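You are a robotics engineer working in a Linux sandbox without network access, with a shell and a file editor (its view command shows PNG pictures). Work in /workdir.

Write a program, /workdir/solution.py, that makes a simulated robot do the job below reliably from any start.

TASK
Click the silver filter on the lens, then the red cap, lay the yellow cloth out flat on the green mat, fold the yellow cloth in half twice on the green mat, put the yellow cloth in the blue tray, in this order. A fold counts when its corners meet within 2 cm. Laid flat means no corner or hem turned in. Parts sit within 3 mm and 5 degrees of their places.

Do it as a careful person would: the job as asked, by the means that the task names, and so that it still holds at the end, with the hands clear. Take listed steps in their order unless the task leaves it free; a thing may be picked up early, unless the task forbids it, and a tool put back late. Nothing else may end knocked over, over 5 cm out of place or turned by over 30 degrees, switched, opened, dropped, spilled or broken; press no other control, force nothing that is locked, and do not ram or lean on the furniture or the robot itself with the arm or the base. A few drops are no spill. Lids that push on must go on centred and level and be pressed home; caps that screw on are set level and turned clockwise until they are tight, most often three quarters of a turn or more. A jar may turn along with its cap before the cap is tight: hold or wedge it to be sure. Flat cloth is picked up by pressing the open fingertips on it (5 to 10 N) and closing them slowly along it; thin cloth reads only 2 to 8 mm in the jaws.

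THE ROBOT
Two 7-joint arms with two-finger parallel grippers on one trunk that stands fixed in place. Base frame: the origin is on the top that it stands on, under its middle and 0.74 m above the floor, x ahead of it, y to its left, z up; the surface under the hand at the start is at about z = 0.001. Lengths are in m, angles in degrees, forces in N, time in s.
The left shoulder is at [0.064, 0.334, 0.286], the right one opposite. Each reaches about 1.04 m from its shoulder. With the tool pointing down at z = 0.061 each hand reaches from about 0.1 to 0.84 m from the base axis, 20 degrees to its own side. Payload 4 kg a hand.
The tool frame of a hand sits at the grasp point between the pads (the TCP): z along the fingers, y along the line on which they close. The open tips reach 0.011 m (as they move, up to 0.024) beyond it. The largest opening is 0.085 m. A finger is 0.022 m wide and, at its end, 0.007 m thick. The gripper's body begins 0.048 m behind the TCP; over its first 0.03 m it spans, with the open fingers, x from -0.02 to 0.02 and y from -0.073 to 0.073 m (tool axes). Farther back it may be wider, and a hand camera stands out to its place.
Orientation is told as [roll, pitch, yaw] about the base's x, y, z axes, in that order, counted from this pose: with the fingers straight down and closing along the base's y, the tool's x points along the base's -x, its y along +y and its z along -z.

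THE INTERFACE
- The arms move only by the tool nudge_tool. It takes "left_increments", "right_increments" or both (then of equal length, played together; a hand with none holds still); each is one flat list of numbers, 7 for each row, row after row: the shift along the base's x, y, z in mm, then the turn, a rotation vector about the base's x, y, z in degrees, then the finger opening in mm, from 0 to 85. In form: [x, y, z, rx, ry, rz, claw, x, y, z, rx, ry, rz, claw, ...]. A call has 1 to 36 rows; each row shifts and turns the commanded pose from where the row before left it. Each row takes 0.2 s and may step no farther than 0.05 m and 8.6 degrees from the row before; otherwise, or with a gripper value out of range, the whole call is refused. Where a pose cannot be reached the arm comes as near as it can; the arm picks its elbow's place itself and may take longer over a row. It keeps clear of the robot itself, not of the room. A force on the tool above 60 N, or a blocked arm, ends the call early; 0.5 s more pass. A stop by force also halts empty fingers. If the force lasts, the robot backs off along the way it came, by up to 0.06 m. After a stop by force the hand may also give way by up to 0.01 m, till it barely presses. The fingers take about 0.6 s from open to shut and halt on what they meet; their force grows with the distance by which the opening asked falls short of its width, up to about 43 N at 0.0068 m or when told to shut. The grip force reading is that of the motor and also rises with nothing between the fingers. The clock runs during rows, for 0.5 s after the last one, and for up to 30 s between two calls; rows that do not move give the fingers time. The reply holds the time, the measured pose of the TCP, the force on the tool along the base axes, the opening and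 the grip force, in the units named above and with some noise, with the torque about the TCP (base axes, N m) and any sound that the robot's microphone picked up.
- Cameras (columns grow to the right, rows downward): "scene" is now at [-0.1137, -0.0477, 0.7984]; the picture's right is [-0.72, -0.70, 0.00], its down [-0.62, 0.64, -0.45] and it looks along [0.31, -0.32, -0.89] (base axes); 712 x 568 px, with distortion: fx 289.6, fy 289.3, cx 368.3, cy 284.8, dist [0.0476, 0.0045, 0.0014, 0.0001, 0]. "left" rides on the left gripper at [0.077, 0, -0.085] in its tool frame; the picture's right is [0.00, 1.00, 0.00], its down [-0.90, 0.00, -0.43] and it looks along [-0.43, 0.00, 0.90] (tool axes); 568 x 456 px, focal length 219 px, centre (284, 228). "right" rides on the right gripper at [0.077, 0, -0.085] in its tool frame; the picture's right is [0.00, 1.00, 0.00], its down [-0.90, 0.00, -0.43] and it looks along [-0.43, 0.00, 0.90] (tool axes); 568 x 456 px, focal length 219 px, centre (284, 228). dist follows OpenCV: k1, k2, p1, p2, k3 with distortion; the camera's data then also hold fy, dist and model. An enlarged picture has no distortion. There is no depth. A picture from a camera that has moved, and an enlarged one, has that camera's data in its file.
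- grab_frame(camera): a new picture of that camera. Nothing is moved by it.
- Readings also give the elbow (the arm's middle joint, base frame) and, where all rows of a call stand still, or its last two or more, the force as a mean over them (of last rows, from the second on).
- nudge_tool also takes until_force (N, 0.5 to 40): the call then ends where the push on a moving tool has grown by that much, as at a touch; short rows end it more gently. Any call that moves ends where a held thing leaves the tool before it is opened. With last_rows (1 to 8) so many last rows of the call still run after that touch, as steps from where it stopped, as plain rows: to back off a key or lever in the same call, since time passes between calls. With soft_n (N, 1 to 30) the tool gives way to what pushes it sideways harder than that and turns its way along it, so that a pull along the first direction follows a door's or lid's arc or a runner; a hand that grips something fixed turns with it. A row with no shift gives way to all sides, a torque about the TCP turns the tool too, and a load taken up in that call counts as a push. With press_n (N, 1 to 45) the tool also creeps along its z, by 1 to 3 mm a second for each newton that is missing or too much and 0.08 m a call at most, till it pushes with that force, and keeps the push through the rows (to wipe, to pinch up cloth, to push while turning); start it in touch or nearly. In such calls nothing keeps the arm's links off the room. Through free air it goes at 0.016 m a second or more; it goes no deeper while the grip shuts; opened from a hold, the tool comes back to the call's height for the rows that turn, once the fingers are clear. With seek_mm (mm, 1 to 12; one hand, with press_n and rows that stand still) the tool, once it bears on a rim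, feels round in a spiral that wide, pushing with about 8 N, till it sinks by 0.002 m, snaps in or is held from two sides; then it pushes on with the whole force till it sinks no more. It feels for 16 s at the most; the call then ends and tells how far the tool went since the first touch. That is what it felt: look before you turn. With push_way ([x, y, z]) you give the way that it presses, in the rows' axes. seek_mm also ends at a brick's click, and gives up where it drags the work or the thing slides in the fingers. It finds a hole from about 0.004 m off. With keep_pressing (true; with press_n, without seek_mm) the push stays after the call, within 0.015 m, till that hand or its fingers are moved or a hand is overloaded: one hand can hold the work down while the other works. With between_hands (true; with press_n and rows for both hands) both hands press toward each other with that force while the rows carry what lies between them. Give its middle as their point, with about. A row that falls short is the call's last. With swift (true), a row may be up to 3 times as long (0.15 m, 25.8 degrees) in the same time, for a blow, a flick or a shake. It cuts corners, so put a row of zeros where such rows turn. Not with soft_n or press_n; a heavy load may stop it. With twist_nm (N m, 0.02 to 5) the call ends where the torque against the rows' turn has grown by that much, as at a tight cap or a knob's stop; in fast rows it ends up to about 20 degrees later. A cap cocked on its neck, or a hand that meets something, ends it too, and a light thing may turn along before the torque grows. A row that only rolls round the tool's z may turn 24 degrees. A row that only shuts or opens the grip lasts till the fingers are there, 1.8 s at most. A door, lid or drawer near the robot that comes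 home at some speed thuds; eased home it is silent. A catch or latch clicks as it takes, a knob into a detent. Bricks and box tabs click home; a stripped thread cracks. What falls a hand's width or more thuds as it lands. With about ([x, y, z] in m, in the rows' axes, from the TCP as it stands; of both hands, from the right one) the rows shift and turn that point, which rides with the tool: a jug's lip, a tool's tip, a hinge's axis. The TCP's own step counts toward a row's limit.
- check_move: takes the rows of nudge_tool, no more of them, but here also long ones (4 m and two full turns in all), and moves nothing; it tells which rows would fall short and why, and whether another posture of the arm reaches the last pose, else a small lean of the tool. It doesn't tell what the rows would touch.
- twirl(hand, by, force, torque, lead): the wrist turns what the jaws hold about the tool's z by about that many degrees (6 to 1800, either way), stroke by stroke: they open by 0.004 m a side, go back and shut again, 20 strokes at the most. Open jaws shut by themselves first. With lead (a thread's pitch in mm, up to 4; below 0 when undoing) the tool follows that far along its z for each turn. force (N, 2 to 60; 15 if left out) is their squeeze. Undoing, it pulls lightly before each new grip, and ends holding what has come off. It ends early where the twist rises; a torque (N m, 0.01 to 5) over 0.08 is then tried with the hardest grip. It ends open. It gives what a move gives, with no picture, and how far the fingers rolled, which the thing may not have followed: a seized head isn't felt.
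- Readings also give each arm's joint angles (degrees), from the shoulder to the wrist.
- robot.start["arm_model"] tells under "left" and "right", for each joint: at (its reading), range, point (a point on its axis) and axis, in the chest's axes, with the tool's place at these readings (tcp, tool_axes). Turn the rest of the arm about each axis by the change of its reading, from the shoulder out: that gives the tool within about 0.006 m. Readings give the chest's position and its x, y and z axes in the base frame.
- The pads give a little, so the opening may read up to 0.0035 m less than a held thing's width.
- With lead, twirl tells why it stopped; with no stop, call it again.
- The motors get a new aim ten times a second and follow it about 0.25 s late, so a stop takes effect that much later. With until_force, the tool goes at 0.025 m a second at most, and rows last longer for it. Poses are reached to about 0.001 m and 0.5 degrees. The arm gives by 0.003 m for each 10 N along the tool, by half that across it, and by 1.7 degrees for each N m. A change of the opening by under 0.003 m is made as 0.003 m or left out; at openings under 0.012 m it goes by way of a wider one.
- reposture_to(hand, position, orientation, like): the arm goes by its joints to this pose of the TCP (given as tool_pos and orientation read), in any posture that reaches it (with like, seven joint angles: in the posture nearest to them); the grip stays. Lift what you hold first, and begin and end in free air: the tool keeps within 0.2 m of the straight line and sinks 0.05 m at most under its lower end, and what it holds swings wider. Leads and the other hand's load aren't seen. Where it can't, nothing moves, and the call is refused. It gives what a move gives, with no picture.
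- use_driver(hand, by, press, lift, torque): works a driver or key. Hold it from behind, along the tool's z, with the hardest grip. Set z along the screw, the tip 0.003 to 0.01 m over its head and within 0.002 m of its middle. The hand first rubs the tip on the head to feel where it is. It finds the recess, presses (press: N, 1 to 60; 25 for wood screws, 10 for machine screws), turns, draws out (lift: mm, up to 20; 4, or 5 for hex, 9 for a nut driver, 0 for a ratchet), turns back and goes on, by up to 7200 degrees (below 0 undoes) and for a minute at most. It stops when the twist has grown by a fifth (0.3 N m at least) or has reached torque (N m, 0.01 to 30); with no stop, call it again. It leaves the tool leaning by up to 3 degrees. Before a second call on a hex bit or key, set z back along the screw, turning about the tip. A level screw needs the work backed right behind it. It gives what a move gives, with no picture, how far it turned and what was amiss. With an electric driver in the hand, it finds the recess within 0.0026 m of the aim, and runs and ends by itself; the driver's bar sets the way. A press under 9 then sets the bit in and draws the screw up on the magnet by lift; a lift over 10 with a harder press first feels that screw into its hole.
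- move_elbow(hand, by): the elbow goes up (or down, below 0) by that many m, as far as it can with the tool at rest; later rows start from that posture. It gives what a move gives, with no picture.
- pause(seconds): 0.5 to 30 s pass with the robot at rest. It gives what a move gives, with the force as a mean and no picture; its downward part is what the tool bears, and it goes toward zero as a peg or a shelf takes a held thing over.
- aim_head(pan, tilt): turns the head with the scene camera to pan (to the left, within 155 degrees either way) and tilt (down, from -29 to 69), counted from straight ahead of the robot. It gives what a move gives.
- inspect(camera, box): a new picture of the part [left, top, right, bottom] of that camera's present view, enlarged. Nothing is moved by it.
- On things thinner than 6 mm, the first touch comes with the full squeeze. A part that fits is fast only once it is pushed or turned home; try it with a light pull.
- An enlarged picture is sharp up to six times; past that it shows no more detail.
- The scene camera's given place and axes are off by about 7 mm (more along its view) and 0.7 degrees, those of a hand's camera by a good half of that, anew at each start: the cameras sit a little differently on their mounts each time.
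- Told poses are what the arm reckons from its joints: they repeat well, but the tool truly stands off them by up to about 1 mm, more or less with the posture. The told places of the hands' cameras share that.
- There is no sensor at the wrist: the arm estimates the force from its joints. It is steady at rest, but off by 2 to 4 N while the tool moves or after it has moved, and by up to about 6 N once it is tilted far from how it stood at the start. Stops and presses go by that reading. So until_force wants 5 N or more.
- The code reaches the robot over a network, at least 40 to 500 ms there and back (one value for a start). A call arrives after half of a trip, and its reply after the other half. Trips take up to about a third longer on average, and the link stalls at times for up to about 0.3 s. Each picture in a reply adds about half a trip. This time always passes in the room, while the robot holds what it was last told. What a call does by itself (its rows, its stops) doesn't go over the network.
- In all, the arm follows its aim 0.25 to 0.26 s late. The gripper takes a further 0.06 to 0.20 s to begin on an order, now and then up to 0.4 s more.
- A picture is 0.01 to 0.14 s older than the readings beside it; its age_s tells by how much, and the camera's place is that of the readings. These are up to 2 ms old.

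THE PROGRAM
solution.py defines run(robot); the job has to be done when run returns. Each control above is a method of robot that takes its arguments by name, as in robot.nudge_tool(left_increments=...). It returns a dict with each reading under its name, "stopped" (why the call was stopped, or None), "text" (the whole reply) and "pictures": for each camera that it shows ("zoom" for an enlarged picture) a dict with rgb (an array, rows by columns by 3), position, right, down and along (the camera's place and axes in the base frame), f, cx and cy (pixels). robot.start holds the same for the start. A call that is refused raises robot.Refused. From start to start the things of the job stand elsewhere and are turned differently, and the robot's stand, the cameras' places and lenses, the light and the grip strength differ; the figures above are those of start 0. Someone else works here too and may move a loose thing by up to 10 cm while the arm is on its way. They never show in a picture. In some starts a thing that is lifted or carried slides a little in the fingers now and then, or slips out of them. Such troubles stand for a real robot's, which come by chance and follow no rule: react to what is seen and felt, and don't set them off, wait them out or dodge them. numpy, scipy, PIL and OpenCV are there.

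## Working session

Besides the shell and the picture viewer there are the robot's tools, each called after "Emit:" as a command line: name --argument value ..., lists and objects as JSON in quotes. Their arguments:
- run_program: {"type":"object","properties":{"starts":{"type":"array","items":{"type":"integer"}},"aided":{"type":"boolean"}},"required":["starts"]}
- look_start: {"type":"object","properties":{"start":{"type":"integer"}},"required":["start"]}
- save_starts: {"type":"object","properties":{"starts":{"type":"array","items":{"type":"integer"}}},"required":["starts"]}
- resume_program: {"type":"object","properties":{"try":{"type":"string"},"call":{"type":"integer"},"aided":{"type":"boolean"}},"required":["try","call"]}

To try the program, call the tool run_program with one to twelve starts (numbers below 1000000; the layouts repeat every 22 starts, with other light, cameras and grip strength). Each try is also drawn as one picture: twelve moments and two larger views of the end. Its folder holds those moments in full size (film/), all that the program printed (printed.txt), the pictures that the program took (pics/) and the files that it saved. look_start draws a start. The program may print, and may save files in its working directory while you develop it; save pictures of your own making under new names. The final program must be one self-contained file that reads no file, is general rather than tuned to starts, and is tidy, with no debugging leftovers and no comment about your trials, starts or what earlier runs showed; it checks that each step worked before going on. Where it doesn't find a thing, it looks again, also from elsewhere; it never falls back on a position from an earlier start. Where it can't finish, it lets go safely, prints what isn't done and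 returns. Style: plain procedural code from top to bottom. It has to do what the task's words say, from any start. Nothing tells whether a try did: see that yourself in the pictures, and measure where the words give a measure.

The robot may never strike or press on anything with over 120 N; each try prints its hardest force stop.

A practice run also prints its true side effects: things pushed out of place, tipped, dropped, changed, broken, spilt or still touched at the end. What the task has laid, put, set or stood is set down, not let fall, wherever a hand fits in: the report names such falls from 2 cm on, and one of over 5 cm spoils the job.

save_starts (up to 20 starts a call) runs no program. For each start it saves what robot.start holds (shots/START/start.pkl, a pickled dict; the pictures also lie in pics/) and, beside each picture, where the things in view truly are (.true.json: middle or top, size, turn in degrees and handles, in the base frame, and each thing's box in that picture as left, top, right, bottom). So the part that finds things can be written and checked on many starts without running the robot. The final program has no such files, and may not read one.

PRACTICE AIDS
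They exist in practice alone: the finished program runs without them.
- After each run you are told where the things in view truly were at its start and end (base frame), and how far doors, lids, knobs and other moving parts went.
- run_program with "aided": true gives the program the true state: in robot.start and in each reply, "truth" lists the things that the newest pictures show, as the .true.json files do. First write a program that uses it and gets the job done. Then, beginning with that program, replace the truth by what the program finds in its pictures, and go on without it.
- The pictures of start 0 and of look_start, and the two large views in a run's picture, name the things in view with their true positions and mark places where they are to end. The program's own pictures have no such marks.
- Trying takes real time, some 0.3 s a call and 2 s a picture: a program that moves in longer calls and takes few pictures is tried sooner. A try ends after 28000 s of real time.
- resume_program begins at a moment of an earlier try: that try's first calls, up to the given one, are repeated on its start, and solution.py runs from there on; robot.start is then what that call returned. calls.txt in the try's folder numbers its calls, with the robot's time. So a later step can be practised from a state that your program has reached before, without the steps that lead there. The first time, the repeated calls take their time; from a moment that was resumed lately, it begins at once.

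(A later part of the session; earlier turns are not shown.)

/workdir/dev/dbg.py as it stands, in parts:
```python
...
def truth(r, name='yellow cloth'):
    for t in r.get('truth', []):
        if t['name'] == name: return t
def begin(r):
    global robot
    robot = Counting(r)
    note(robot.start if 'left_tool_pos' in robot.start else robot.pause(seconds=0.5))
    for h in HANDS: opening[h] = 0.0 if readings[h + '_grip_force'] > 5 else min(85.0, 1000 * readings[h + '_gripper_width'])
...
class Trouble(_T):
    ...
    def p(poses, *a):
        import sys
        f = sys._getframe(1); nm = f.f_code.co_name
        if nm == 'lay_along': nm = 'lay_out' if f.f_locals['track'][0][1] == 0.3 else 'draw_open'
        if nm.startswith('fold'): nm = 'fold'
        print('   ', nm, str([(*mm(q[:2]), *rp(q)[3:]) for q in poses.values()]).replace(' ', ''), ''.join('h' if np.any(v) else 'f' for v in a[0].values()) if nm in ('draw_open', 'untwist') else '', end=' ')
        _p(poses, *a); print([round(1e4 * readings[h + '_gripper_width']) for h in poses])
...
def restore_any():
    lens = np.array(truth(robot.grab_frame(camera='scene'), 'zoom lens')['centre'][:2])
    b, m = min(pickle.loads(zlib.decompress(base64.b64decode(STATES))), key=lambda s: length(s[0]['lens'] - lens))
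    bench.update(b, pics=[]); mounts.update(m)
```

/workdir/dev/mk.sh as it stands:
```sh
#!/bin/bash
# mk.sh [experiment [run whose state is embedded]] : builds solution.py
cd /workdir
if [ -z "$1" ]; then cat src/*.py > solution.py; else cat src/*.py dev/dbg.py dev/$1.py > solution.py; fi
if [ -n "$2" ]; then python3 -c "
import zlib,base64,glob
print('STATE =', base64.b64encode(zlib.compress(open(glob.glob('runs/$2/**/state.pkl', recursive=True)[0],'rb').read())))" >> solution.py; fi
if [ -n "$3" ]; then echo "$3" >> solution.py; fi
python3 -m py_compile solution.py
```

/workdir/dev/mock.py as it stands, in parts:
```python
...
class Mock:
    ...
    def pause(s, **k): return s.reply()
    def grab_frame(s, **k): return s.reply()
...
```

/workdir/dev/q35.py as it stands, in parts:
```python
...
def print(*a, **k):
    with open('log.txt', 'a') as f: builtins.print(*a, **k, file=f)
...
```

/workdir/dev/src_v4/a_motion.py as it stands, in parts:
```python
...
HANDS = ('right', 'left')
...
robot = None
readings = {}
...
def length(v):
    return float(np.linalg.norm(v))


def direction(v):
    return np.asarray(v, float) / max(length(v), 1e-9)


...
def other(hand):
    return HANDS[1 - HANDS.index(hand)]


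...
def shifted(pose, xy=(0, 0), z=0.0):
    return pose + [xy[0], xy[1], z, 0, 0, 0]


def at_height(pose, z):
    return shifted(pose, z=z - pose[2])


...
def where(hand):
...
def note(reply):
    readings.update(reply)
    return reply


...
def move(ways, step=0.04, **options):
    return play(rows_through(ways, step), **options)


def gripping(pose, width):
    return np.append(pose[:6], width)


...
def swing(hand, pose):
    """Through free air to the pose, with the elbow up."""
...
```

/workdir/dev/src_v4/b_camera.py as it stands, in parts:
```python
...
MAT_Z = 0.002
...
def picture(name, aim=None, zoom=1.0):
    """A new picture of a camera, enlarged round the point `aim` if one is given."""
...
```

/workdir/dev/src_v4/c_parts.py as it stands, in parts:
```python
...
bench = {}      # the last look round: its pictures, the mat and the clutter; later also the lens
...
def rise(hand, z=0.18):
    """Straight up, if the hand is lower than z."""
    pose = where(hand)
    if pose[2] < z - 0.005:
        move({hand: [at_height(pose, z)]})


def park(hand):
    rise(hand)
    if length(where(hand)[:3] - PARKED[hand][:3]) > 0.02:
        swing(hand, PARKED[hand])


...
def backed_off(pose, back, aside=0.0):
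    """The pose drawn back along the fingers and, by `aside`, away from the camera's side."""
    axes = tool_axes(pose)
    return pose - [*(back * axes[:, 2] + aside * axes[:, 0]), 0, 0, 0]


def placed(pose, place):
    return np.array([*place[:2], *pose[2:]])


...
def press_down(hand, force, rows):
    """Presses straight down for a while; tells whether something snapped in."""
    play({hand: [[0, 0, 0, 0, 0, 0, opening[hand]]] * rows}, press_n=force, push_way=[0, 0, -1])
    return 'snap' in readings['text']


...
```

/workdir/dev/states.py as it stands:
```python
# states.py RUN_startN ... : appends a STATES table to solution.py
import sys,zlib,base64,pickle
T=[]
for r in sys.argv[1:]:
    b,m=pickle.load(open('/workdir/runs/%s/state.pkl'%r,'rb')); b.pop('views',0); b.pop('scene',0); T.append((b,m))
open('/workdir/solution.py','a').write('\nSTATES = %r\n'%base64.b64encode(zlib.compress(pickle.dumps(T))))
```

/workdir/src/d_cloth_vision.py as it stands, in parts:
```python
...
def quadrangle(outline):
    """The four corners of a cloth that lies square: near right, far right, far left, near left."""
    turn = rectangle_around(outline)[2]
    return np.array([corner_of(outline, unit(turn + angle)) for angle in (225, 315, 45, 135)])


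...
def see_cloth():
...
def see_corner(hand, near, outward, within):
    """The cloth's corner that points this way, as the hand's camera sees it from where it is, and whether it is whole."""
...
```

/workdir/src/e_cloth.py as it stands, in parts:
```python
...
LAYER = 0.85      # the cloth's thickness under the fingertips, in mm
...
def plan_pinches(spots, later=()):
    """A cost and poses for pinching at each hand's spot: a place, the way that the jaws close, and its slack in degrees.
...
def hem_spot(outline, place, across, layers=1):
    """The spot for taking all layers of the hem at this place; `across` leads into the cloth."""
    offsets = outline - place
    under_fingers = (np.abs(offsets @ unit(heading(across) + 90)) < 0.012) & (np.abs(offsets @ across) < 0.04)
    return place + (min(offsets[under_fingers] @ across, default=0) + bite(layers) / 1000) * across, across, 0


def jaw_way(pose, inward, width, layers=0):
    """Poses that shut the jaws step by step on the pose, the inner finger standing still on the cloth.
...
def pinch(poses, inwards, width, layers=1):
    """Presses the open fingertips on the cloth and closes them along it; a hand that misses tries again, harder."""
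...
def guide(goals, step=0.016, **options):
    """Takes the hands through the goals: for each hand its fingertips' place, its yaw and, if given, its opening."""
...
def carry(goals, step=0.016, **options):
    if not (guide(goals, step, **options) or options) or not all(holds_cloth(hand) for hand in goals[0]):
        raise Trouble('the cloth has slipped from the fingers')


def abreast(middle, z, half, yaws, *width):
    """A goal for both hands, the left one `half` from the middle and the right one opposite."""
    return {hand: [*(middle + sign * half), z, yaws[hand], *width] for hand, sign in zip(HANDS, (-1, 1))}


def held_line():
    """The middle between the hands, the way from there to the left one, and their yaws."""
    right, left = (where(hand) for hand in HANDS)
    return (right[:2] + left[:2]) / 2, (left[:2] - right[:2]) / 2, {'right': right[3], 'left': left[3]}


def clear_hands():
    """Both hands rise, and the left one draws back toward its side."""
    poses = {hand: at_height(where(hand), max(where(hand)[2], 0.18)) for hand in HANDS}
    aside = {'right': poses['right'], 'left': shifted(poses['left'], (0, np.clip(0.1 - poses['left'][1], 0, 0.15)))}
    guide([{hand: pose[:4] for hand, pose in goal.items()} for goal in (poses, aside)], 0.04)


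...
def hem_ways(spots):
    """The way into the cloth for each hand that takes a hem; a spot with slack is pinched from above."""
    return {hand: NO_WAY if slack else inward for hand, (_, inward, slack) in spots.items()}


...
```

Emit:
run_program --starts '[0,1,2,4,6,8,10,11,12,13,16,21]' --aided true

```text
start 0: the program ran to its end; ended at 613 s after 213 calls; force stops 1, the hardest at 65 N; side effects: none; picture: runs/108_start0/film.png
truly, at the start (base frame, m): zoom lens middle [0.356, -0.072, 0.033], turned 12.0 degrees; silver filter middle [0.258, -0.094, 0.011], turned -125.0 degrees; red cap middle [0.036, -0.14, 0.008], turned 4.0 degrees; yellow cloth middle [0.236, -0.431, 0.012], its own corners [[0.076, -0.447, 0.014], [0.157, -0.63, 0.003], [0.346, -0.377, 0.003], [0.374, -0.277, 0.01]], 43% lying open; green mat top [0.228, -0.43, 0.002], turned 90.0 degrees; lens tray top [0.14, -0.83, 0.004], turned -93.0 degrees; dust blower middle [0.568, -0.37, 0.063], turned 90.0 degrees; white stock carton middle [0.558, -0.6, 0.038], turned -84.0 degrees; dusting brush middle [0.548, -0.481, 0.004], turned -65.0 degrees; white stock carton middle [0.57, -0.678, 0.038], turned -93.0 degrees; white stock carton middle [0.563, -0.24, 0.03], turned -86.0 degrees; white stock carton middle [0.558, -0.756, 0.038], turned -88.0 degrees
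truly, at the end (base frame, m): zoom lens middle [0.356, -0.072, 0.033], turned 12.0 degrees; silver filter middle [0.258, -0.094, 0.011], turned -125.0 degrees; red cap middle [0.036, -0.14, 0.008], turned 4.0 degrees; yellow cloth middle [0.264, -0.33, 0.005], its own corners [[0.155, -0.521, 0.004], [0.439, -0.497, 0.003], [0.412, -0.151, 0.001], [0.192, -0.19, 0.005]], 82% lying open; green mat top [0.228, -0.43, 0.002], turned 90.0 degrees; lens tray top [0.14, -0.83, 0.004], turned -93.0 degrees; wiring chart middle [0.517, 0.315, 0.133], turned -90.0 degrees; dust blower middle [0.568, -0.37, 0.063], turned 90.0 degrees; dusting brush middle [0.548, -0.481, 0.004], turned -65.0 degrees; white stock carton middle [0.558, -0.6, 0.038], turned -84.0 degrees; white stock carton middle [0.563, -0.24, 0.03], turned -86.0 degrees; blue patch plug middle [0.138, 0.095, 0.008], turned -25.0 degrees; green patch plug middle [0.103, 0.12, 0.008], turned -25.0 degrees

start 1: the program ran to its end; ended at 748 s after 229 calls; force stops 0; side effects: stock wipes tipped; stock wipes was pushed out of place; picture: runs/108_start1/film.png
truly, at the start (base frame, m): zoom lens middle [0.279, -0.128, 0.033], turned 11.0 degrees; silver filter middle [0.104, -0.129, 0.011], turned -93.0 degrees; red cap middle [0.191, -0.051, 0.007], turned -89.0 degrees; yellow cloth middle [0.192, -0.42, 0.012], its own corners [[0.036, -0.458, 0.015], [0.142, -0.629, 0.003], [0.293, -0.351, 0.003], [0.306, -0.248, 0.01]], 43% lying open; green mat top [0.228, -0.43, 0.002], turned 90.0 degrees; lens tray top [0.116, -0.829, 0.004], turned -92.0 degrees; white stock carton middle [0.563, -0.24, 0.03], turned -86.0 degrees; dust blower middle [0.568, -0.37, 0.063], turned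 90.0 degrees; white stock carton middle [0.558, -0.6, 0.038], turned -84.0 degrees; dusting brush middle [0.549, -0.481, 0.004], turned -65.0 degrees; wiring chart middle [0.517, 0.315, 0.133], turned -90.0 degrees; white stock carton middle [0.57, -0.678, 0.038], turned -93.0 degrees
truly, at the end (base frame, m): zoom lens middle [0.279, -0.128, 0.033], turned 11.0 degrees; silver filter middle [0.104, -0.129, 0.011], turned -93.0 degrees; red cap middle [0.191, -0.051, 0.007], turned -89.0 degrees; yellow cloth middle [0.184, -0.376, 0.012], its own corners [[0.123, -0.295, 0.023], [0.209, -0.485, 0.006], [0.279, -0.413, 0.003], [0.261, -0.201, 0.023]], 37% lying open; green mat top [0.228, -0.43, 0.002], turned 90.0 degrees; lens tray top [0.116, -0.829, 0.004], turned -92.0 degrees; wiring chart middle [0.517, 0.315, 0.133], turned -90.0 degrees; dust blower middle [0.568, -0.37, 0.063], turned 90.0 degrees; dusting brush middle [0.549, -0.481, 0.004], turned -65.0 degrees; white stock carton middle [0.558, -0.6, 0.038], turned -84.0 degrees; blue patch plug middle [0.138, 0.095, 0.008], turned -25.0 degrees; green patch plug middle [0.103, 0.12, 0.008], turned -25.0 degrees; white stock carton middle [0.573, -0.236, 0.025], turned -85.0 degrees

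start 2: the program ran to its end; ended at 488 s after 160 calls; force stops 0; side effects: none; picture: runs/108_start2/film.png
truly, at the start (base frame, m): zoom lens middle [0.224, -0.127, 0.033], turned 80.0 degrees; silver filter middle [0.352, -0.07, 0.011], turned 91.0 degrees; red cap middle [0.133, -0.03, 0.007], turned -67.0 degrees; yellow cloth middle [0.205, -0.415, 0.012], its own corners [[0.057, -0.475, 0.016], [0.184, -0.629, 0.003], [0.297, -0.334, 0.003], [0.296, -0.23, 0.011]], 43% lying open; green mat top [0.228, -0.43, 0.002], turned 90.0 degrees; lens tray top [0.195, -0.834, 0.004], turned -86.0 degrees; white stock carton middle [0.558, -0.6, 0.038], turned -84.0 degrees; white stock carton middle [0.57, -0.678, 0.038], turned -93.0 degrees; white stock carton middle [0.558, -0.756, 0.038], turned -88.0 degrees; dusting brush middle [0.548, -0.481, 0.004], turned -65.0 degrees; white stock carton middle [0.57, -0.834, 0.038], turned -99.0 degrees; dust blower middle [0.568, -0.37, 0.063], turned 90.0 degrees; white stock carton middle [0.563, -0.24, 0.03], turned -86.0 degrees
truly, at the end (base frame, m): zoom lens middle [0.224, -0.127, 0.033], turned 80.0 degrees; silver filter middle [0.352, -0.07, 0.011], turned 91.0 degrees; red cap middle [0.133, -0.03, 0.007], turned -67.0 degrees; yellow cloth middle [0.191, -0.829, 0.01], its own corners [[0.289, -0.899, 0.005], [0.276, -0.898, 0.009], [0.27, -0.912, 0.027], [0.258, -0.883, 0.026]], 25% lying open; green mat top [0.228, -0.43, 0.002], turned 90.0 degrees; lens tray top [0.195, -0.834, 0.004], turned -86.0 degrees; wiring chart middle [0.517, 0.315, 0.133], turned -90.0 degrees; blue tray middle [0.195, -0.834, 0.014], turned -86.0 degrees; white stock carton middle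 [0.558, -0.756, 0.038], turned -88.0 degrees; white stock carton middle [0.57, -0.678, 0.038], turned -93.0 degrees; blue patch plug middle [0.138, 0.095, 0.008], turned -25.0 degrees; white stock carton middle [0.558, -0.6, 0.038], turned -84.0 degrees; green patch plug middle [0.103, 0.12, 0.008], turned -25.0 degrees

start 4: the program ran to its end; ended at 615 s after 204 calls; force stops 0; side effects: none; picture: runs/108_start4/film.png
truly, at the start (base frame, m): zoom lens middle [0.031, -0.12, 0.033], turned -42.0 degrees; silver filter middle [0.328, -0.086, 0.011], turned -64.0 degrees; red cap middle [0.101, -0.037, 0.007], turned -78.0 degrees; yellow cloth middle [0.281, -0.451, 0.012], its own corners [[0.162, -0.557, 0.015], [0.334, -0.659, 0.003], [0.341, -0.345, 0.003], [0.305, -0.246, 0.011]], 42% lying open; green mat top [0.228, -0.43, 0.002], turned 90.0 degrees; lens tray top [0.108, -0.834, 0.004], turned -89.0 degrees; white stock carton middle [0.558, -0.6, 0.038], turned -84.0 degrees; dust blower middle [0.568, -0.37, 0.063], turned 90.0 degrees; dusting brush middle [0.548, -0.481, 0.004], turned -65.0 degrees; white stock carton middle [0.57, -0.678, 0.038], turned -93.0 degrees; white stock carton middle [0.563, -0.24, 0.03], turned -86.0 degrees; white stock carton middle [0.558, -0.756, 0.038], turned -88.0 degrees; wiring chart middle [0.517, 0.315, 0.133], turned -90.0 degrees
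truly, at the end (base frame, m): zoom lens middle [0.031, -0.12, 0.033], turned -42.0 degrees; silver filter middle [0.328, -0.086, 0.011], turned -64.0 degrees; red cap middle [0.101, -0.037, 0.007], turned -78.0 degrees; yellow cloth middle [0.094, -0.834, 0.011], its own corners [[0.191, -0.908, 0.005], [0.179, -0.911, 0.007], [0.183, -0.914, 0.009], [0.048, -0.822, 0.012]], 25% lying open; green mat top [0.228, -0.43, 0.002], turned 90.0 degrees; lens tray top [0.108, -0.834, 0.004], turned -89.0 degrees; wiring chart middle [0.517, 0.315, 0.133], turned -90.0 degrees; blue tray middle [0.108, -0.834, 0.014], turned -89.0 degrees; white stock carton middle [0.558, -0.756, 0.038], turned -88.0 degrees; white stock carton middle [0.57, -0.678, 0.038], turned -93.0 degrees; blue patch plug middle [0.138, 0.095, 0.008], turned -25.0 degrees; white stock carton middle [0.558, -0.6, 0.038], turned -84.0 degrees; green patch plug middle [0.103, 0.12, 0.008], turned -25.0 degrees

start 6: the program ran to its end; ended at 467 s after 156 calls; force stops 0; side effects: none; picture: runs/108_start6/film.png
truly, at the start (base frame, m): zoom lens middle [0.15, -0.025, 0.033], turned -154.0 degrees; silver filter middle [0.165, -0.125, 0.011], turned -53.0 degrees; red cap middle [0.01, -0.111, 0.007], turned 166.0 degrees; yellow cloth middle [0.193, -0.4, 0.012], its own corners [[0.049, -0.47, 0.015], [0.188, -0.614, 0.003], [0.277, -0.311, 0.003], [0.269, -0.208, 0.011]], 43% lying open; green mat top [0.228, -0.43, 0.002], turned 90.0 degrees; lens tray top [0.104, -0.839, 0.004], turned -91.0 degrees; white stock carton middle [0.558, -0.6, 0.038], turned -84.0 degrees; dusting brush middle [0.549, -0.481, 0.004], turned -65.0 degrees; white stock carton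 middle [0.57, -0.678, 0.038], turned -93.0 degrees; dust blower middle [0.568, -0.37, 0.063], turned 90.0 degrees; white stock carton middle [0.558, -0.756, 0.038], turned -88.0 degrees; white stock carton middle [0.563, -0.24, 0.03], turned -86.0 degrees; white stock carton middle [0.57, -0.834, 0.038], turned -99.0 degrees
truly, at the end (base frame, m): zoom lens middle [0.15, -0.025, 0.033], turned -154.0 degrees; silver filter middle [0.165, -0.125, 0.011], turned -53.0 degrees; red cap middle [0.01, -0.111, 0.007], turned 166.0 degrees; yellow cloth middle [0.094, -0.827, 0.009], its own corners [[0.195, -0.884, 0.005], [0.191, -0.888, 0.006], [0.193, -0.897, 0.009], [0.191, -0.889, 0.02]], 26% lying open; green mat top [0.228, -0.43, 0.002], turned 90.0 degrees; lens tray top [0.104, -0.839, 0.004], turned -91.0 degrees; wiring chart middle [0.517, 0.315, 0.133], turned -90.0 degrees; blue tray middle [0.104, -0.839, 0.014], turned -91.0 degrees; white stock carton middle [0.558, -0.756, 0.038], turned -88.0 degrees; blue patch plug middle [0.138, 0.095, 0.008], turned -25.0 degrees; white stock carton middle [0.57, -0.678, 0.038], turned -93.0 degrees; white stock carton middle [0.558, -0.6, 0.038], turned -84.0 degrees; green patch plug middle [0.103, 0.12, 0.008], turned -25.0 degrees

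start 8: the program ran to its end; ended at 678 s after 231 calls; force stops 0; side effects: none; picture: runs/108_start8/film.png
truly, at the start (base frame, m): zoom lens middle [0.32, -0.108, 0.033], turned 14.0 degrees; silver filter middle [0.175, -0.077, 0.011], turned -94.0 degrees; red cap middle [0.033, -0.103, 0.007], turned -178.0 degrees; yellow cloth middle [0.241, -0.431, 0.012], its own corners [[0.087, -0.478, 0.015], [0.202, -0.643, 0.003], [0.339, -0.359, 0.003], [0.346, -0.254, 0.01]], 43% lying open; green mat top [0.228, -0.43, 0.002], turned 90.0 degrees; lens tray top [0.244, -0.833, 0.004], turned -88.0 degrees; dust blower middle [0.568, -0.37, 0.063], turned 90.0 degrees; dusting brush middle [0.549, -0.481, 0.004], turned -65.0 degrees; white stock carton middle [0.558, -0.6, 0.038], turned -84.0 degrees; white stock carton middle [0.563, -0.24, 0.03], turned -86.0 degrees; white stock carton middle [0.57, -0.678, 0.038], turned -93.0 degrees
truly, at the end (base frame, m): zoom lens middle [0.32, -0.108, 0.033], turned 14.0 degrees; silver filter middle [0.175, -0.077, 0.011], turned -94.0 degrees; red cap middle [0.033, -0.103, 0.007], turned -178.0 degrees; yellow cloth middle [0.167, -0.355, 0.015], its own corners [[0.153, -0.477, 0.013], [0.269, -0.482, 0.004], [0.178, -0.264, 0.008], [0.182, -0.218, 0.052]], 30% lying open; green mat top [0.228, -0.43, 0.002], turned 90.0 degrees; lens tray top [0.244, -0.833, 0.004], turned -88.0 degrees; wiring chart middle [0.517, 0.315, 0.133], turned -90.0 degrees; dust blower middle [0.568, -0.37, 0.063], turned 90.0 degrees; dusting brush middle [0.549, -0.481, 0.004], turned -65.0 degrees; white stock carton middle [0.558, -0.6, 0.038], turned -84.0 degrees; white stock carton middle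 [0.563, -0.24, 0.03], turned -86.0 degrees; blue patch plug middle [0.138, 0.095, 0.008], turned -25.0 degrees; green patch plug middle [0.103, 0.12, 0.008], turned -25.0 degrees

start 10: the program ran to its end; ended at 696 s after 232 calls; force stops 0; side effects: none; picture: runs/108_start10/film.png
truly, at the start (base frame, m): zoom lens middle [0.255, -0.07, 0.033], turned -179.0 degrees; silver filter middle [0.011, -0.098, 0.012], turned 156.0 degrees; red cap middle [0.167, 0.002, 0.007], turned 136.0 degrees; yellow cloth middle [0.239, -0.358, 0.012], its own corners [[0.098, -0.435, 0.015], [0.244, -0.572, 0.003], [0.32, -0.267, 0.003], [0.307, -0.163, 0.01]], 43% lying open; green mat top [0.228, -0.38, 0.002], turned 90.0 degrees; lens tray top [0.137, -0.777, 0.004], turned -89.0 degrees; white stock carton middle [0.558, -0.55, 0.038], turned -84.0 degrees; dusting brush middle [0.549, -0.431, 0.004], turned -65.0 degrees; dust blower middle [0.568, -0.32, 0.063], turned 90.0 degrees; white stock carton middle [0.57, -0.628, 0.038], turned -93.0 degrees; white stock carton middle [0.558, -0.706, 0.038], turned -88.0 degrees; white stock carton middle [0.563, -0.19, 0.03], turned -86.0 degrees; white stock carton middle [0.57, -0.784, 0.038], turned -99.0 degrees
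truly, at the end (base frame, m): zoom lens middle [0.255, -0.07, 0.033], turned -179.0 degrees; silver filter middle [0.011, -0.098, 0.012], turned 156.0 degrees; red cap middle [0.167, 0.002, 0.007], turned 136.0 degrees; yellow cloth middle [0.292, -0.335, 0.004], its own corners [[0.109, -0.158, 0.005], [0.121, -0.509, 0.016], [0.459, -0.503, 0.003], [0.459, -0.159, 0.011]], 97% lying open; green mat top [0.228, -0.38, 0.002], turned 90.0 degrees; lens tray top [0.137, -0.777, 0.004], turned -89.0 degrees; wiring chart middle [0.517, 0.365, 0.133], turned -90.0 degrees; dust blower middle [0.568, -0.32, 0.063], turned 90.0 degrees; dusting brush middle [0.549, -0.431, 0.004], turned -65.0 degrees; blue patch plug middle [0.138, 0.145, 0.008], turned -25.0 degrees; white stock carton middle [0.558, -0.55, 0.038], turned -84.0 degrees; green patch plug middle [0.103, 0.17, 0.008], turned -25.0 degrees; white stock carton middle [0.563, -0.19, 0.03], turned -86.0 degrees

start 11: the program ran to its end; ended at 449 s after 158 calls; force stops 0; side effects: none; picture: runs/108_start11/film.png
truly, at the start (base frame, m): zoom lens middle [0.29, -0.135, 0.033], turned 160.0 degrees; silver filter middle [0.143, -0.12, 0.011], turned -12.0 degrees; red cap middle [0.167, 0.017, 0.007], turned 60.0 degrees; yellow cloth middle [0.202, -0.45, 0.012], its own corners [[0.063, -0.529, 0.015], [0.211, -0.664, 0.003], [0.282, -0.356, 0.003], [0.266, -0.253, 0.011]], 43% lying open; green mat top [0.228, -0.43, 0.002], turned 90.0 degrees; lens tray top [0.16, -0.837, 0.004], turned -90.0 degrees; white stock carton middle [0.558, -0.6, 0.038], turned -84.0 degrees; white stock carton middle [0.57, -0.678, 0.038], turned -93.0 degrees; dusting brush middle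 [0.548, -0.481, 0.004], turned -65.0 degrees; dust blower middle [0.568, -0.37, 0.063], turned 90.0 degrees; white stock carton middle [0.558, -0.756, 0.038], turned -88.0 degrees; white stock carton middle [0.563, -0.24, 0.03], turned -86.0 degrees; white stock carton middle [0.57, -0.834, 0.038], turned -99.0 degrees
truly, at the end (base frame, m): zoom lens middle [0.29, -0.135, 0.033], turned 160.0 degrees; silver filter middle [0.143, -0.12, 0.011], turned -12.0 degrees; red cap middle [0.167, 0.017, 0.007], turned 60.0 degrees; yellow cloth middle [0.151, -0.829, 0.01], its own corners [[0.258, -0.879, 0.005], [0.242, -0.886, 0.006], [0.234, -0.904, 0.022], [0.244, -0.884, 0.037]], 27% lying open; green mat top [0.228, -0.43, 0.002], turned 90.0 degrees; lens tray top [0.16, -0.837, 0.004], turned -90.0 degrees; wiring chart middle [0.517, 0.315, 0.133], turned -90.0 degrees; blue tray middle [0.16, -0.837, 0.014], turned -90.0 degrees; white stock carton middle [0.558, -0.756, 0.038], turned -88.0 degrees; white stock carton middle [0.57, -0.678, 0.038], turned -93.0 degrees; blue patch plug middle [0.138, 0.095, 0.008], turned -25.0 degrees; white stock carton middle [0.558, -0.6, 0.038], turned -84.0 degrees; green patch plug middle [0.103, 0.12, 0.008], turned -25.0 degrees

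start 12: the program ran to its end; ended at 625 s after 229 calls; force stops 0; side effects: none; picture: runs/108_start12/film.png
truly, at the start (base frame, m): zoom lens middle [0.211, -0.022, 0.033], turned 90.0 degrees; silver filter middle [0.109, 0.015, 0.011], turned 164.0 degrees; red cap middle [0.03, -0.094, 0.008], turned -167.0 degrees; yellow cloth middle [0.247, -0.365, 0.012], its own corners [[0.101, -0.431, 0.015], [0.237, -0.579, 0.003], [0.334, -0.279, 0.003], [0.328, -0.175, 0.011]], 43% lying open; green mat top [0.228, -0.38, 0.002], turned 90.0 degrees; lens tray top [0.116, -0.776, 0.004], turned -92.0 degrees; white stock carton middle [0.558, -0.55, 0.038], turned -84.0 degrees; white stock carton middle [0.57, -0.628, 0.038], turned -93.0 degrees; white stock carton middle [0.558, -0.706, 0.038], turned -88.0 degrees; white stock carton middle [0.563, -0.19, 0.03], turned -86.0 degrees; dusting brush middle [0.548, -0.431, 0.004], turned -65.0 degrees; dust blower middle [0.568, -0.32, 0.063], turned 90.0 degrees; white stock carton middle [0.57, -0.784, 0.038], turned -99.0 degrees
truly, at the end (base frame, m): zoom lens middle [0.211, -0.022, 0.033], turned 90.0 degrees; silver filter middle [0.109, 0.015, 0.011], turned 164.0 degrees; red cap middle [0.03, -0.094, 0.008], turned -167.0 degrees; yellow cloth middle [0.106, -0.771, 0.009], its own corners [[0.193, -0.86, 0.021], [0.199, -0.827, 0.005], [0.197, -0.831, 0.006], [0.179, -0.866, 0.015]], 27% lying open; green mat top [0.228, -0.38, 0.002], turned 90.0 degrees; lens tray top [0.116, -0.776, 0.004], turned -92.0 degrees; wiring chart middle [0.517, 0.365, 0.133], turned -90.0 degrees; blue tray middle [0.116, -0.776, 0.014], turned -92.0 degrees; blue patch plug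 middle [0.138, 0.145, 0.008], turned -25.0 degrees; green patch plug middle [0.103, 0.17, 0.008], turned -25.0 degrees; white stock carton middle [0.558, -0.706, 0.038], turned -88.0 degrees; white stock carton middle [0.57, -0.628, 0.038], turned -93.0 degrees; white stock carton middle [0.558, -0.55, 0.038], turned -84.0 degrees

start 13: the program ran to its end; ended at 632 s after 207 calls; force stops 0; side effects: none; picture: runs/108_start13/film.png
truly, at the start (base frame, m): zoom lens middle [0.218, -0.102, 0.033], turned -106.0 degrees; silver filter middle [0.383, -0.082, 0.011], turned 40.0 degrees; red cap middle [0.118, -0.02, 0.007], turned -52.0 degrees; yellow cloth middle [0.237, -0.42, 0.012], its own corners [[0.108, -0.515, 0.015], [0.271, -0.631, 0.003], [0.306, -0.319, 0.003], [0.278, -0.217, 0.011]], 43% lying open; green mat top [0.228, -0.43, 0.002], turned 90.0 degrees; lens tray top [0.142, -0.832, 0.004], turned -95.0 degrees; white stock carton middle [0.558, -0.6, 0.038], turned -84.0 degrees; white stock carton middle [0.57, -0.678, 0.038], turned -93.0 degrees; dusting brush middle [0.549, -0.481, 0.004], turned -65.0 degrees; white stock carton middle [0.558, -0.756, 0.038], turned -88.0 degrees; dust blower middle [0.568, -0.37, 0.063], turned 90.0 degrees; white stock carton middle [0.563, -0.24, 0.03], turned -86.0 degrees; white stock carton middle [0.57, -0.834, 0.038], turned -99.0 degrees
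truly, at the end (base frame, m): zoom lens middle [0.218, -0.102, 0.033], turned -106.0 degrees; silver filter middle [0.383, -0.082, 0.011], turned 40.0 degrees; red cap middle [0.118, -0.02, 0.007], turned -52.0 degrees; yellow cloth middle [0.257, -0.342, 0.006], its own corners [[0.308, -0.199, 0.003], [0.454, -0.455, 0.006], [0.208, -0.531, 0.014], [0.177, -0.234, 0.004]], 77% lying open; green mat top [0.228, -0.43, 0.002], turned 90.0 degrees; lens tray top [0.142, -0.832, 0.004], turned -95.0 degrees; wiring chart middle [0.517, 0.315, 0.133], turned -90.0 degrees; dust blower middle [0.568, -0.37, 0.063], turned 90.0 degrees; dusting brush middle [0.549, -0.481, 0.004], turned -65.0 degrees; white stock carton middle [0.558, -0.6, 0.038], turned -84.0 degrees; white stock carton middle [0.563, -0.24, 0.03], turned -86.0 degrees; blue patch plug middle [0.138, 0.095, 0.008], turned -25.0 degrees; green patch plug middle [0.103, 0.12, 0.008], turned -25.0 degrees

start 16: the program ran to its end; ended at 451 s after 157 calls; force stops 0; side effects: none; picture: runs/108_start16/film.png
truly, at the start (base frame, m): zoom lens middle [0.327, -0.115, 0.033], turned -40.0 degrees; silver filter middle [0.238, -0.057, 0.011], turned 100.0 degrees; red cap middle [0.063, -0.083, 0.007], turned -76.0 degrees; yellow cloth middle [0.205, -0.458, 0.012], its own corners [[0.061, -0.527, 0.015], [0.198, -0.673, 0.003], [0.292, -0.371, 0.003], [0.284, -0.267, 0.01]], 43% lying open; green mat top [0.228, -0.43, 0.002], turned 90.0 degrees; lens tray top [0.14, -0.829, 0.004], turned -87.0 degrees; dust blower middle [0.568, -0.37, 0.063], turned 90.0 degrees; white stock carton middle [0.558, -0.6, 0.038], turned -84.0 degrees; dusting brush middle [0.549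, -0.481, 0.004], turned -65.0 degrees; white stock carton middle [0.57, -0.678, 0.038], turned -93.0 degrees; white stock carton middle [0.563, -0.24, 0.03], turned -86.0 degrees; white stock carton middle [0.558, -0.756, 0.038], turned -88.0 degrees
truly, at the end (base frame, m): zoom lens middle [0.327, -0.115, 0.033], turned -40.0 degrees; silver filter middle [0.238, -0.057, 0.011], turned 100.0 degrees; red cap middle [0.063, -0.083, 0.007], turned -76.0 degrees; yellow cloth middle [0.13, -0.816, 0.009], its own corners [[0.24, -0.87, 0.005], [0.23, -0.875, 0.006], [0.225, -0.884, 0.011], [0.217, -0.873, 0.021]], 26% lying open; green mat top [0.228, -0.43, 0.002], turned 90.0 degrees; lens tray top [0.14, -0.829, 0.004], turned -87.0 degrees; wiring chart middle [0.517, 0.315, 0.133], turned -90.0 degrees; blue tray middle [0.14, -0.829, 0.014], turned -87.0 degrees; white stock carton middle [0.558, -0.756, 0.038], turned -88.0 degrees; white stock carton middle [0.57, -0.678, 0.038], turned -93.0 degrees; blue patch plug middle [0.138, 0.095, 0.008], turned -25.0 degrees; white stock carton middle [0.558, -0.6, 0.038], turned -84.0 degrees; green patch plug middle [0.103, 0.12, 0.008], turned -25.0 degrees

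start 21: the program ran to its end; ended at 636 s after 223 calls; force stops 0; side effects: none; picture: runs/108_start21/film.png
truly, at the start (base frame, m): zoom lens middle [0.221, -0.414, 0.033], turned -91.0 degrees; silver filter middle [0.351, -0.466, 0.011], turned 24.0 degrees; red cap middle [0.262, -0.517, 0.007], turned 67.0 degrees; yellow cloth middle [0.142, -0.064, 0.012], its own corners [[0.24, 0.064, 0.015], [0.051, 0.131, 0.003], [0.105, -0.181, 0.003], [0.16, -0.269, 0.011]], 43% lying open; green mat top [0.172, -0.07, 0.002], turned -90.0 degrees; lens tray top [0.306, 0.344, 0.004], turned 88.0 degrees; red patch plug middle [0.402, -0.585, 0.008], turned 155.0 degrees; white patch plug middle [0.367, -0.63, 0.008], turned 155.0 degrees; yellow patch plug middle [0.332, -0.575, 0.008], turned 155.0 degrees; green patch plug middle [0.297, -0.62, 0.008], turned 155.0 degrees; blue patch plug middle [0.262, -0.595, 0.008], turned 155.0 degrees
truly, at the end (base frame, m): zoom lens middle [0.221, -0.414, 0.033], turned -91.0 degrees; silver filter middle [0.351, -0.466, 0.011], turned 24.0 degrees; red cap middle [0.262, -0.517, 0.007], turned 67.0 degrees; yellow cloth middle [0.371, 0.293, 0.03], its own corners [[0.366, 0.249, 0.005], [0.393, 0.265, 0.005], [0.428, 0.26, 0.006], [0.449, 0.205, 0.032]], 18% lying open; green mat top [0.172, -0.07, 0.002], turned -90.0 degrees; lens tray top [0.311, 0.336, 0.004], turned 88.0 degrees; blue tray middle [0.311, 0.336, 0.014], turned 88.0 degrees; yellow patch plug middle [0.332, -0.575, 0.008], turned 155.0 degrees; red patch plug middle [0.402, -0.585, 0.008], turned 155.0 degrees; blue patch plug middle [0.262, -0.595, 0.008], turned 155.0 degrees; white patch plug middle [0.367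, -0.63, 0.008], turned 155.0 degrees; green patch plug middle [0.297, -0.62, 0.008], turned 155.0 degrees
```

```bash
cd /workdir; python3 dev/lg.py 108 | sed 's/{[0-9]* see_corner[^}]*}//g' | cut -c1-420; python3 dev/fs.py 108 1 | cut -c1-200;  python3 dev/fs.py 108 2
```

```text
0| {{16}} #24:0.44 Dffmr !{3 (right ): held thing left tool} {TROUBLE 119 the cloth has slipped from the fingers } #46:0.42 Dhf #67:0.68 Dhf #93:0.79 Dhf #116:0.91 L #138:1.04 Dhh   #167:0.51<19/19> F !{2 (right ): force on tool passed its limit at 65 N (readings are from after stop)} {TROUBLE 494 the cloth has slipped from the fingers } #189:0.49<16/16> Dhf !{5 (right ): force on tool changed by as much as was asked
1| {{8}} #24:0.43 Dff #46:0.81 L #67:1.02 Dhh   #95:0.52<19/20> F       #139:0.29<32/32> Dfhmb #165:0.36 Uh #185:0.44 Dfh #206:0.45 Dff :0.38 {LIMIT} end<>
2| {{16}} #24:0.43 Dff #48:0.83 L #71:0.99 Dhh   #100:0.51<5/6> F       #144:0.26<34/35> I {1 lies_in_tray True} end<34/40>
4| {{16}} #24:0.42 Dff #46:0.68 Dhf #68:0.65 Dfhmr #94:0.87 L #116:0.99 Dhh   #144:0.50<11/11> F       #188:0.26<179/179> I {1 lies_in_tray True} end<166/167>
6| {{8}} #24:0.42 Dff #46:0.81 L #68:1.01 Dhh   #96:0.51<8/9> F       #140:0.27<12/18> I {1 lies_in_tray True} end<13/16>
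8| {{16}} #24:0.43 Dff #46:0.85 L #68:1.01 Dhh   #96:0.51<6/6> F       #140:0.28<27/30> Dhh #162:0.34 Uhmr #186:0.32<276/276> Dfh #208:0.30<322/322> Dff :0.31<277/282> {LIMIT} end<277/282>
10| {{16}} #24:0.43 Dff #46:0.78 L #68:1.00 Dhh   #96:0.52<7/7> F       #140:0.30<261/261> Dhh #162:0.41 Dffml #188:0.41 Dhf #210:0.92 L :1.00 {LIMIT} end<>
11| {{8}} #24:0.42 Dff #48:0.82 L #70:1.00 Dhh   #98:0.50<9/10> F       #142:0.27<25/25> I {1 lies_in_tray True} end<34/38>
12| {{8}} #24:0.43 Dff !{4 (right ): held thing left tool} {TROUBLE 104 the cloth has slipped from the fingers } !{1 (right ): held thing left tool} #43:0.45 Dhf #69:0.92 Dhf #96:0.88 L #119:0.99 Dhh #140:1.02 Dhh   #169:0.50<16/16> F       #213:0.27<33/35> I {1 lies_in_tray True} end<43/44>
13| {{8}} #24:0.43 Dff #46:0.71 Dhf #72:0.60 Dhf #95:0.85 Dhh #117:0.82 Dhf #139:0.53<255/255> Dff #161:0.59 Dhf #184:0.68 Dff :0.79 {LIMIT} end<>
16| {{16}} #26:0.43 Dff #48:0.87 L #69:1.02 Dhh   #97:0.51<10/10> F       #141:0.26<13/20> I {1 lies_in_tray True} end<23/28>
21| {{8}} #25:0.45 Dffml #53:0.81 DfhmrmrmrTROUBLE222thefingersdidnotcatchthecloth[([0.276,- #82:0.81 L #107:1.01 Dhh   #137:0.51<11/11> F       #184:0.27<164/164> I !{left upper arm leant on something, up to 53 N', 'hardest press of base, trunk or arm so} {TROUBLE 546 the cloth has slipped from the fingers } !{left upper arm leant on something, up to 11 N', 'hardest press of base, trunk or arm so} !{hardest press of
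0  hand -23 seen 0,0 | l -22,2,16 -5,0,4 | r -11,2,8 0,-1,3 | s -16,2,6 1,-1,3 
1  hand -24 seen 0,0 | l -2,-1,3 -23,0,10 | r -2,-1,3 -13,-2,13 | s -1,-1,3 2,-7,3 
2  hand -23 seen 0,0 | l 1,0,3 -21,3,18 | r 1,0,3 -14,-1,24 | s 0,1,3 -2,6,6 
4  hand -23 seen 0,0 | l 1,-1,3 -13,0,18 | r 1,-1,3 -7,-3,7 | s 1,-1,3 -2,-3,4 
6  hand -23 seen 0,0 | l 2,2,3 -18,2,13 | r 2,1,3 -8,0,10 | s 3,2,3 0,1,5 
8  hand -24 seen 0,0 | l 0,1,3 -23,1,17 | r 0,1,5 0,1,7 | s 1,1,3 7,1,3 
10 hand -22 seen 0,0 | l -2,0,3 -14,2,18 | r -2,0,3 -6,0,6 | s -2,0,3 -1,-1,4 
11 hand -24 seen 0,0 | l 0,-1,3 -20,1,12 | r 0,-1,3 -8,0,8 | s 0,-1,3 0,0,5 
12 hand -24 seen 0,0 | l -10,-1,15 -22,4,10 | r -5,-2,8 -12,6,7 | s -5,-2,8 -11,6,7 
16 hand -23 seen 0,0 | l 2,0,3 -23,2,18 | r 2,0,3 0,1,9 | s 2,0,3 8,2,3 
21 hand -22 seen 0,0 | l -22,7,8 -1,0,3 | r -7,7,5 -1,0,3 | s -4,10,5 -1,0,3 
1  hand -35 seen -6,-167 | l -5,-6,3 0,0,2 -41,-5,27 -35,-15,11 | r -5,-5,3 0,1,2 8,-2,13 -22,-14,24 | s -4,-2,3 -1,15,1 18,20,7 4,5,22 
2  hand -28 seen 0,-165 | l 0,0,3 -6,-1,5 -42,-2,9 -31,-8,9 | r 2,0,3 -5,-2,5 8,4,20 -18,-9,28 | s 1,0,3 -7,-3,5 9,3,15 -20,-11,24 
4  hand -29 seen -1,-175 | l 0,0,3 0,-5,5 -37,-14,27 -111,-144,12 | r 0,0,3 0,-4,5 -1,-7,15 -110,-144,13 | s 0,0,3 -1,-3,5 -6,0,10 -109,-141,11 
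6  hand -28 seen 0,-174 | l 0,0,3 0,-3,5 -48,-7,22 -38,-6,10 | r 0,0,3 0,-2,5 4,6,14 -17,0,26 | s 1,0,3 1,-1,5 6,7,7 -5,6,19 
8  hand -30 seen -1,-171 | l 2,-6,4 0,0,3 -34,3,16 -31,-2,13 | r 3,-6,3 1,0,3 11,2,17 -14,-2,26 | s 5,-6,3 3,0,3 24,0,8 -3,1,21 
10 hand -30 seen -2,-164 | l 0,0,3 -15,7,4 -33,2,35 -204,-176,3 | r 0,0,3 -15,7,4 5,3,14 -204,-176,3 | s -1,3,3 -17,9,4 44,-1,12 -147,-180,17 
11 hand -34 seen -5,-168 | l 0,0,3 0,0,5 -41,-7,24 -35,-3,11 | r 0,0,3 -1,0,4 12,-13,18 -18,-3,31 | s 0,0,3 -1,0,4 10,-14,19 -6,4,17 
12 hand -27 seen 0,-162 | l -89,-30,7 0,0,4 -5,4,4 -26,-13,12 | r -87,-29,7 1,0,4 -4,6,4 2,-11,21 | s 18,5,18 0,0,3 -3,7,3 24,-8,14 
16 hand -31 seen -3,-165 | l 0,0,3 -1,5,3 -38,0,29 -32,-7,13 | r 0,0,3 -1,6,3 7,-1,10 -17,-9,24 | s 0,0,3 -2,6,3 6,-1,9 -6,-4,20 
21 hand -26 seen 1,-175 | l 0,0,3 2,0,5 -31,-13,19 -118,-115,7 | r 0,0,3 2,0,4 -6,-14,25 -119,-115,7 | s -1,0,3 3,0,4 -5,-6,20 -118,-111,7 
```

```bash
cd /workdir; for s in 0 1 2 4 6 8 10 11 12 16 21; do echo "== $s"; grep -B1 -A8 "^    fold " runs/108_start$s/log.txt | grep -v see_corner | grep -v HANDS | head -3 | cut -c1-170; done
```

```text
== 0
  463 see_cloth #167 (a0.516,[166,350,176,366],(0.5,[[448,-520,6],[467,-523,3],[462,-173,3],[468,-175,3]]))
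    fold [(338,-201,361,6,0),(444,-209,181,0,0)]  [207, 37]
   ! 494.2 ['stopped in row 2 (right hand): the force on the tool passed its limit at 65 N (the readings are from after the stop); the commanded pose is now the measured 
== 1
  297 see_cloth #95 (a0.529,[171,348,182,360],(0.51,[[475,-563,3],[479,-570,3],[491,-225,8],[475,-214,3]]))
    fold [(357,-243,358,12,0),(468,-249,178,9,0)]  [65, 54]
  TRUE landed [[484,-396,3],[491,-401,2],[485,-360,27],[475,-366,11]] 0.25
== 2
  300 see_cloth #100 (a0.518,[166,352,168,361],(0.51,[[475,-556,3],[472,-551,6],[472,-212,3],[470,-210,3]]))
    fold [(348,-241,360,6,0),(446,-246,180,0,0)]  [83, 83]
  TRUE landed [[465,-397,3],[464,-390,5],[463,-354,9],[457,-365,9]] 0.25
== 4
  432 see_cloth #144 (a0.503,[170,344,175,359],(0.51,[[473,-556,3],[469,-559,4],[460,-208,7],[470,-213,3]]))
    fold [(338,-239,361,6,0),(443,-246,181,0,0)]  [45, 26]
  TRUE landed [[451,-394,3],[445,-394,5],[438,-356,27],[311,-276,12]] 0.25
== 6
  285 see_cloth #96 (a0.515,[173,352,171,360],(0.51,[[468,-549,3],[464,-550,5],[475,-205,4],[471,-197,3]]))
    fold [(342,-227,359,6,0),(443,-234,179,0,0)]  [81, 84]
  TRUE landed [[468,-384,3],[465,-384,5],[462,-335,22],[463,-345,10]] 0.25
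== 8
  262 see_cloth #96 (a0.516,[173,348,176,361],(0.51,[[471,-542,3],[477,-542,3],[476,-195,4],[471,-195,3]]))
    fold [(344,-225,360,6,0),(450,-230,180,0,0)]  [77, 63]
  TRUE landed [[460,-383,4],[467,-381,3],[471,-347,16],[465,-349,13]] 0.25
== 10
  283 see_cloth #96 (a0.520,[175,349,171,363],(0.51,[[474,-512,3],[475,-513,4],[479,-167,3],[473,-162,3]]))
    fold [(349,-189,360,12,0),(450,-195,180,0,0)]  [90, 90]
  TRUE landed [[469,-360,3],[475,-344,4],[469,-326,35],[276,-171,3]] 0.29
== 11
  280 see_cloth #98 (a0.508,[172,350,169,362],(0.51,[[467,-572,3],[468,-571,5],[465,-230,6],[469,-221,3]]))
    fold [(346,-250,359,6,0),(444,-257,179,3,0)]  [88, 37]
  TRUE landed [[468,-409,3],[468,-408,5],[463,-367,24],[466,-373,11]] 0.24
== 12
  456 see_cloth #169 (a0.506,[165,354,175,358],(0.5,[[475,-140,3],[471,-494,8],[464,-485,7],[459,-136,3]]))
    fold [(344,-185,361,12,0),(449,-174,181,-6,0)]  [60, 36]
  TRUE landed [[414,-241,7],[458,-325,4],[462,-319,4],[441,-301,12]] 0.24
== 16
  274 see_cloth #97 (a0.510,[174,348,176,363],(0.5,[[461,-563,3],[467,-561,3],[486,-218,4],[476,-214,3]]))
    fold [(355,-239,357,12,-1),(461,-250,177,6,0)]  [86, 82]
  TRUE landed [[467,-400,3],[473,-399,3],[470,-362,29],[462,-367,13]] 0.25
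== 21
  389 see_cloth #137 (a0.514,[171,350,172,363],(0.51,[[425,181,3],[424,184,5],[425,-156,5],[429,-167,3]]))
    fold [(405,-131,181,-12,0),(305,-143,1,12,0)]  [95, 75]
  TRUE landed [[427,17,3],[426,19,5],[414,-15,19],[315,-104,7]] 0.26
```

```bash
cd /workdir; cat > dev/q36.py <<'EOF'
B = 64
def bite(layers): return B if layers == 2 else 32
def rel(tag):
    t = truth(robot.grab_frame(camera='scene'))
    if not t: return print(tag, None)
    E = np.array(t['own_corners'])[IDX]; o = E[0, :2]
    print(tag.ljust(8), ' '.join('%d,%d,%d' % (1000 * (p[:2] - o) @ WAY, 1000 * (o[0] - p[0]), 1000 * p[2]) for p in E), '| hand', ' '.join('%d,%d,%d' % (1000 * (where(h)[:2] - o) @ WAY, 1000 * (o[0] - where(h)[0]), 1000 * where(h)[2]) for h in HANDS if where(h)[2] < 0.25), [round(1e4 * readings[h + '_gripper_width']) for h in HANDS])
def order_corners():
    global IDX, WAY
    C = np.array(truth(robot.grab_frame(camera='scene'))['own_corners']); WAY = np.array([0, np.sign(bench['tray'][1] - bench['lane'])])
    k = np.argsort(-C[:, :2] @ WAY); a = sorted(k[:2], key=lambda i: C[i, 2]); other_end = lambda i: [j for j in k[2:] if (j - i) % 2][0]
    IDX = [a[0], a[1], other_end(a[1]), other_end(a[0])]
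def iron(corner, way, along):
    plans = [plan_pinches({hand: (corner - 0.02 * way, way, 0)}) for hand in HANDS]
    (hand, pose), = min(plans, key=lambda plan: plan[0])[1].items()
    pose = at_height(pose, MAT_Z + 4 * LAYER / 1000)
    park(other(hand)); rise(hand, 0.1); swing(hand, backed_off(pose, 0.1))
    picture(hand, [*corner, 0], 2)
    for inset in (0.042, 0.012):
        stroke = jaw_way(shifted(placed(pose, corner + inset * along - 0.085 * way), z=0.003), -way, 85, -4)[-2::-1]
        move({hand: [stroke[0] + [0, 0, z, 0, 0, 0, 0] for z in (0.04, 0.012, 0.004)]}, 0.03)
        move({hand: stroke[:1] * 3 + stroke + stroke[-1:]}, press_n=7, push_way=[0, 0, -1])
        move({hand: [shifted(where(hand), z=0.04)]}); rel('stroked')
        pat = placed(pose, corner + inset * along - 0.028 * way)
        move({hand: [gripping(shifted(pat, z=z), 6) for z in (0.035, 0.035, 0.035, 0.012, 0, 0, 0.05)]}, 0.012); rel('patted')
    picture(hand, [*corner, 0], 2)
    if along[0] < 0:
        pat = placed(pose, corner + 0.012 * along - 0.02 * way)
        move({hand: [gripping(shifted(pat, z=z), 6) for z in (0.012, 0.002)]}, 0.012)
        press_down(hand, 25, 36); press_down(hand, 25, 36); move({hand: [shifted(where(hand), z=0.05)]}); rel('long')
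        note(robot.pause(seconds=10)); rel('later')
def fold_again(outline):
    corners = quadrangle(outline)
    order = (3, 2, 0, 1) if bench['tray'][1] < bench['lane'] else (1, 0, 2, 3)
    held, ends = (dict(zip(HANDS, corners[list(pair)])) for pair in (order[:2], order[2:]))
    way = direction(sum(ends.values()) - sum(held.values()))
    along = {hand: direction(held[other(hand)] - held[hand]) for hand in HANDS}
    insets = {hand: 0.025 if held[hand][0] > corners[:, 0].mean() else 0.045 for hand in HANDS}
    spots = {hand: hem_spot(outline, held[hand] + insets[hand] * along[hand], way, 2) for hand in HANDS}
    cost, poses = plan_pinches(spots, [{hand: [*(spots[hand][0] + 0.15 * way), 0.012, 0] for hand in HANDS}])
    pinch(poses, hem_ways(spots), bite(2) + 8, 2); rel('pinched'); [picture(h, where(h)[:3], 2) for h in HANDS]
    def targets(expected, within):
        return {hand: see_corner(hand, expected[hand], way - along[hand], within)[0] for hand in HANDS}
    def between(ends):
        return sum(ends[hand] + insets[hand] * along[hand] for hand in HANDS) / 2
    middle, half, yaws = held_line()
    carry([abreast(middle - 0.045 * way, 0.22, half, yaws)], 0.02); rel('up')
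    ends = targets({hand: held[hand] + 0.18 * way for hand in HANDS}, 0.06)
    carry([abreast(between(ends) - 0.19 * way, 0.11, half, yaws)], 0.02)
    ends = targets(ends, 0.04)
    half = direction(ends['left'] - ends['right']) * length(half)
    carry([abreast(between(ends) - back * way, z, half, yaws) for back, z in ((0.14, 0.09), (0.09, 0.045))])
    ends = targets(ends, 0.025)
    half = direction(ends['left'] - ends['right']) * length(half)
    way = direction(way - (way @ direction(half)) * direction(half))
    landing = between(ends) - (B - 8) / 1000 * way
    def stroke(steps):
        return [abreast(landing + ahead / 1000 * way, MAT_Z + 0.004 + z / 1000, half, yaws, *width) for ahead, z, *width in steps]
    carry(stroke([(0, 7)])); rel('landed'); [picture(h, where(h)[:3], 2) for h in HANDS]
    guide(stroke([(4, 7, 12), (14, 16, 24), (30, 30, 30), (50, 42, 30), (55, 70, 30)]), 0.009); rel('released'); [picture(h, [*ends[h], 0], 2) for h in HANDS]
    clear_hands()
    for hand, sign in zip(HANDS, (1, -1)):
        iron(ends[hand], way, sign * direction(half))
def run(r):
    begin(r); restore_any()
    outline = see_cloth(); order_corners(); rel('strip')
    fold_again(outline)
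    outline = see_cloth(); rel('square')
EOF
dev/mk.sh q36; python3 dev/states.py 108_start6 108_start16 108_start10
```

```text
(no output)
```

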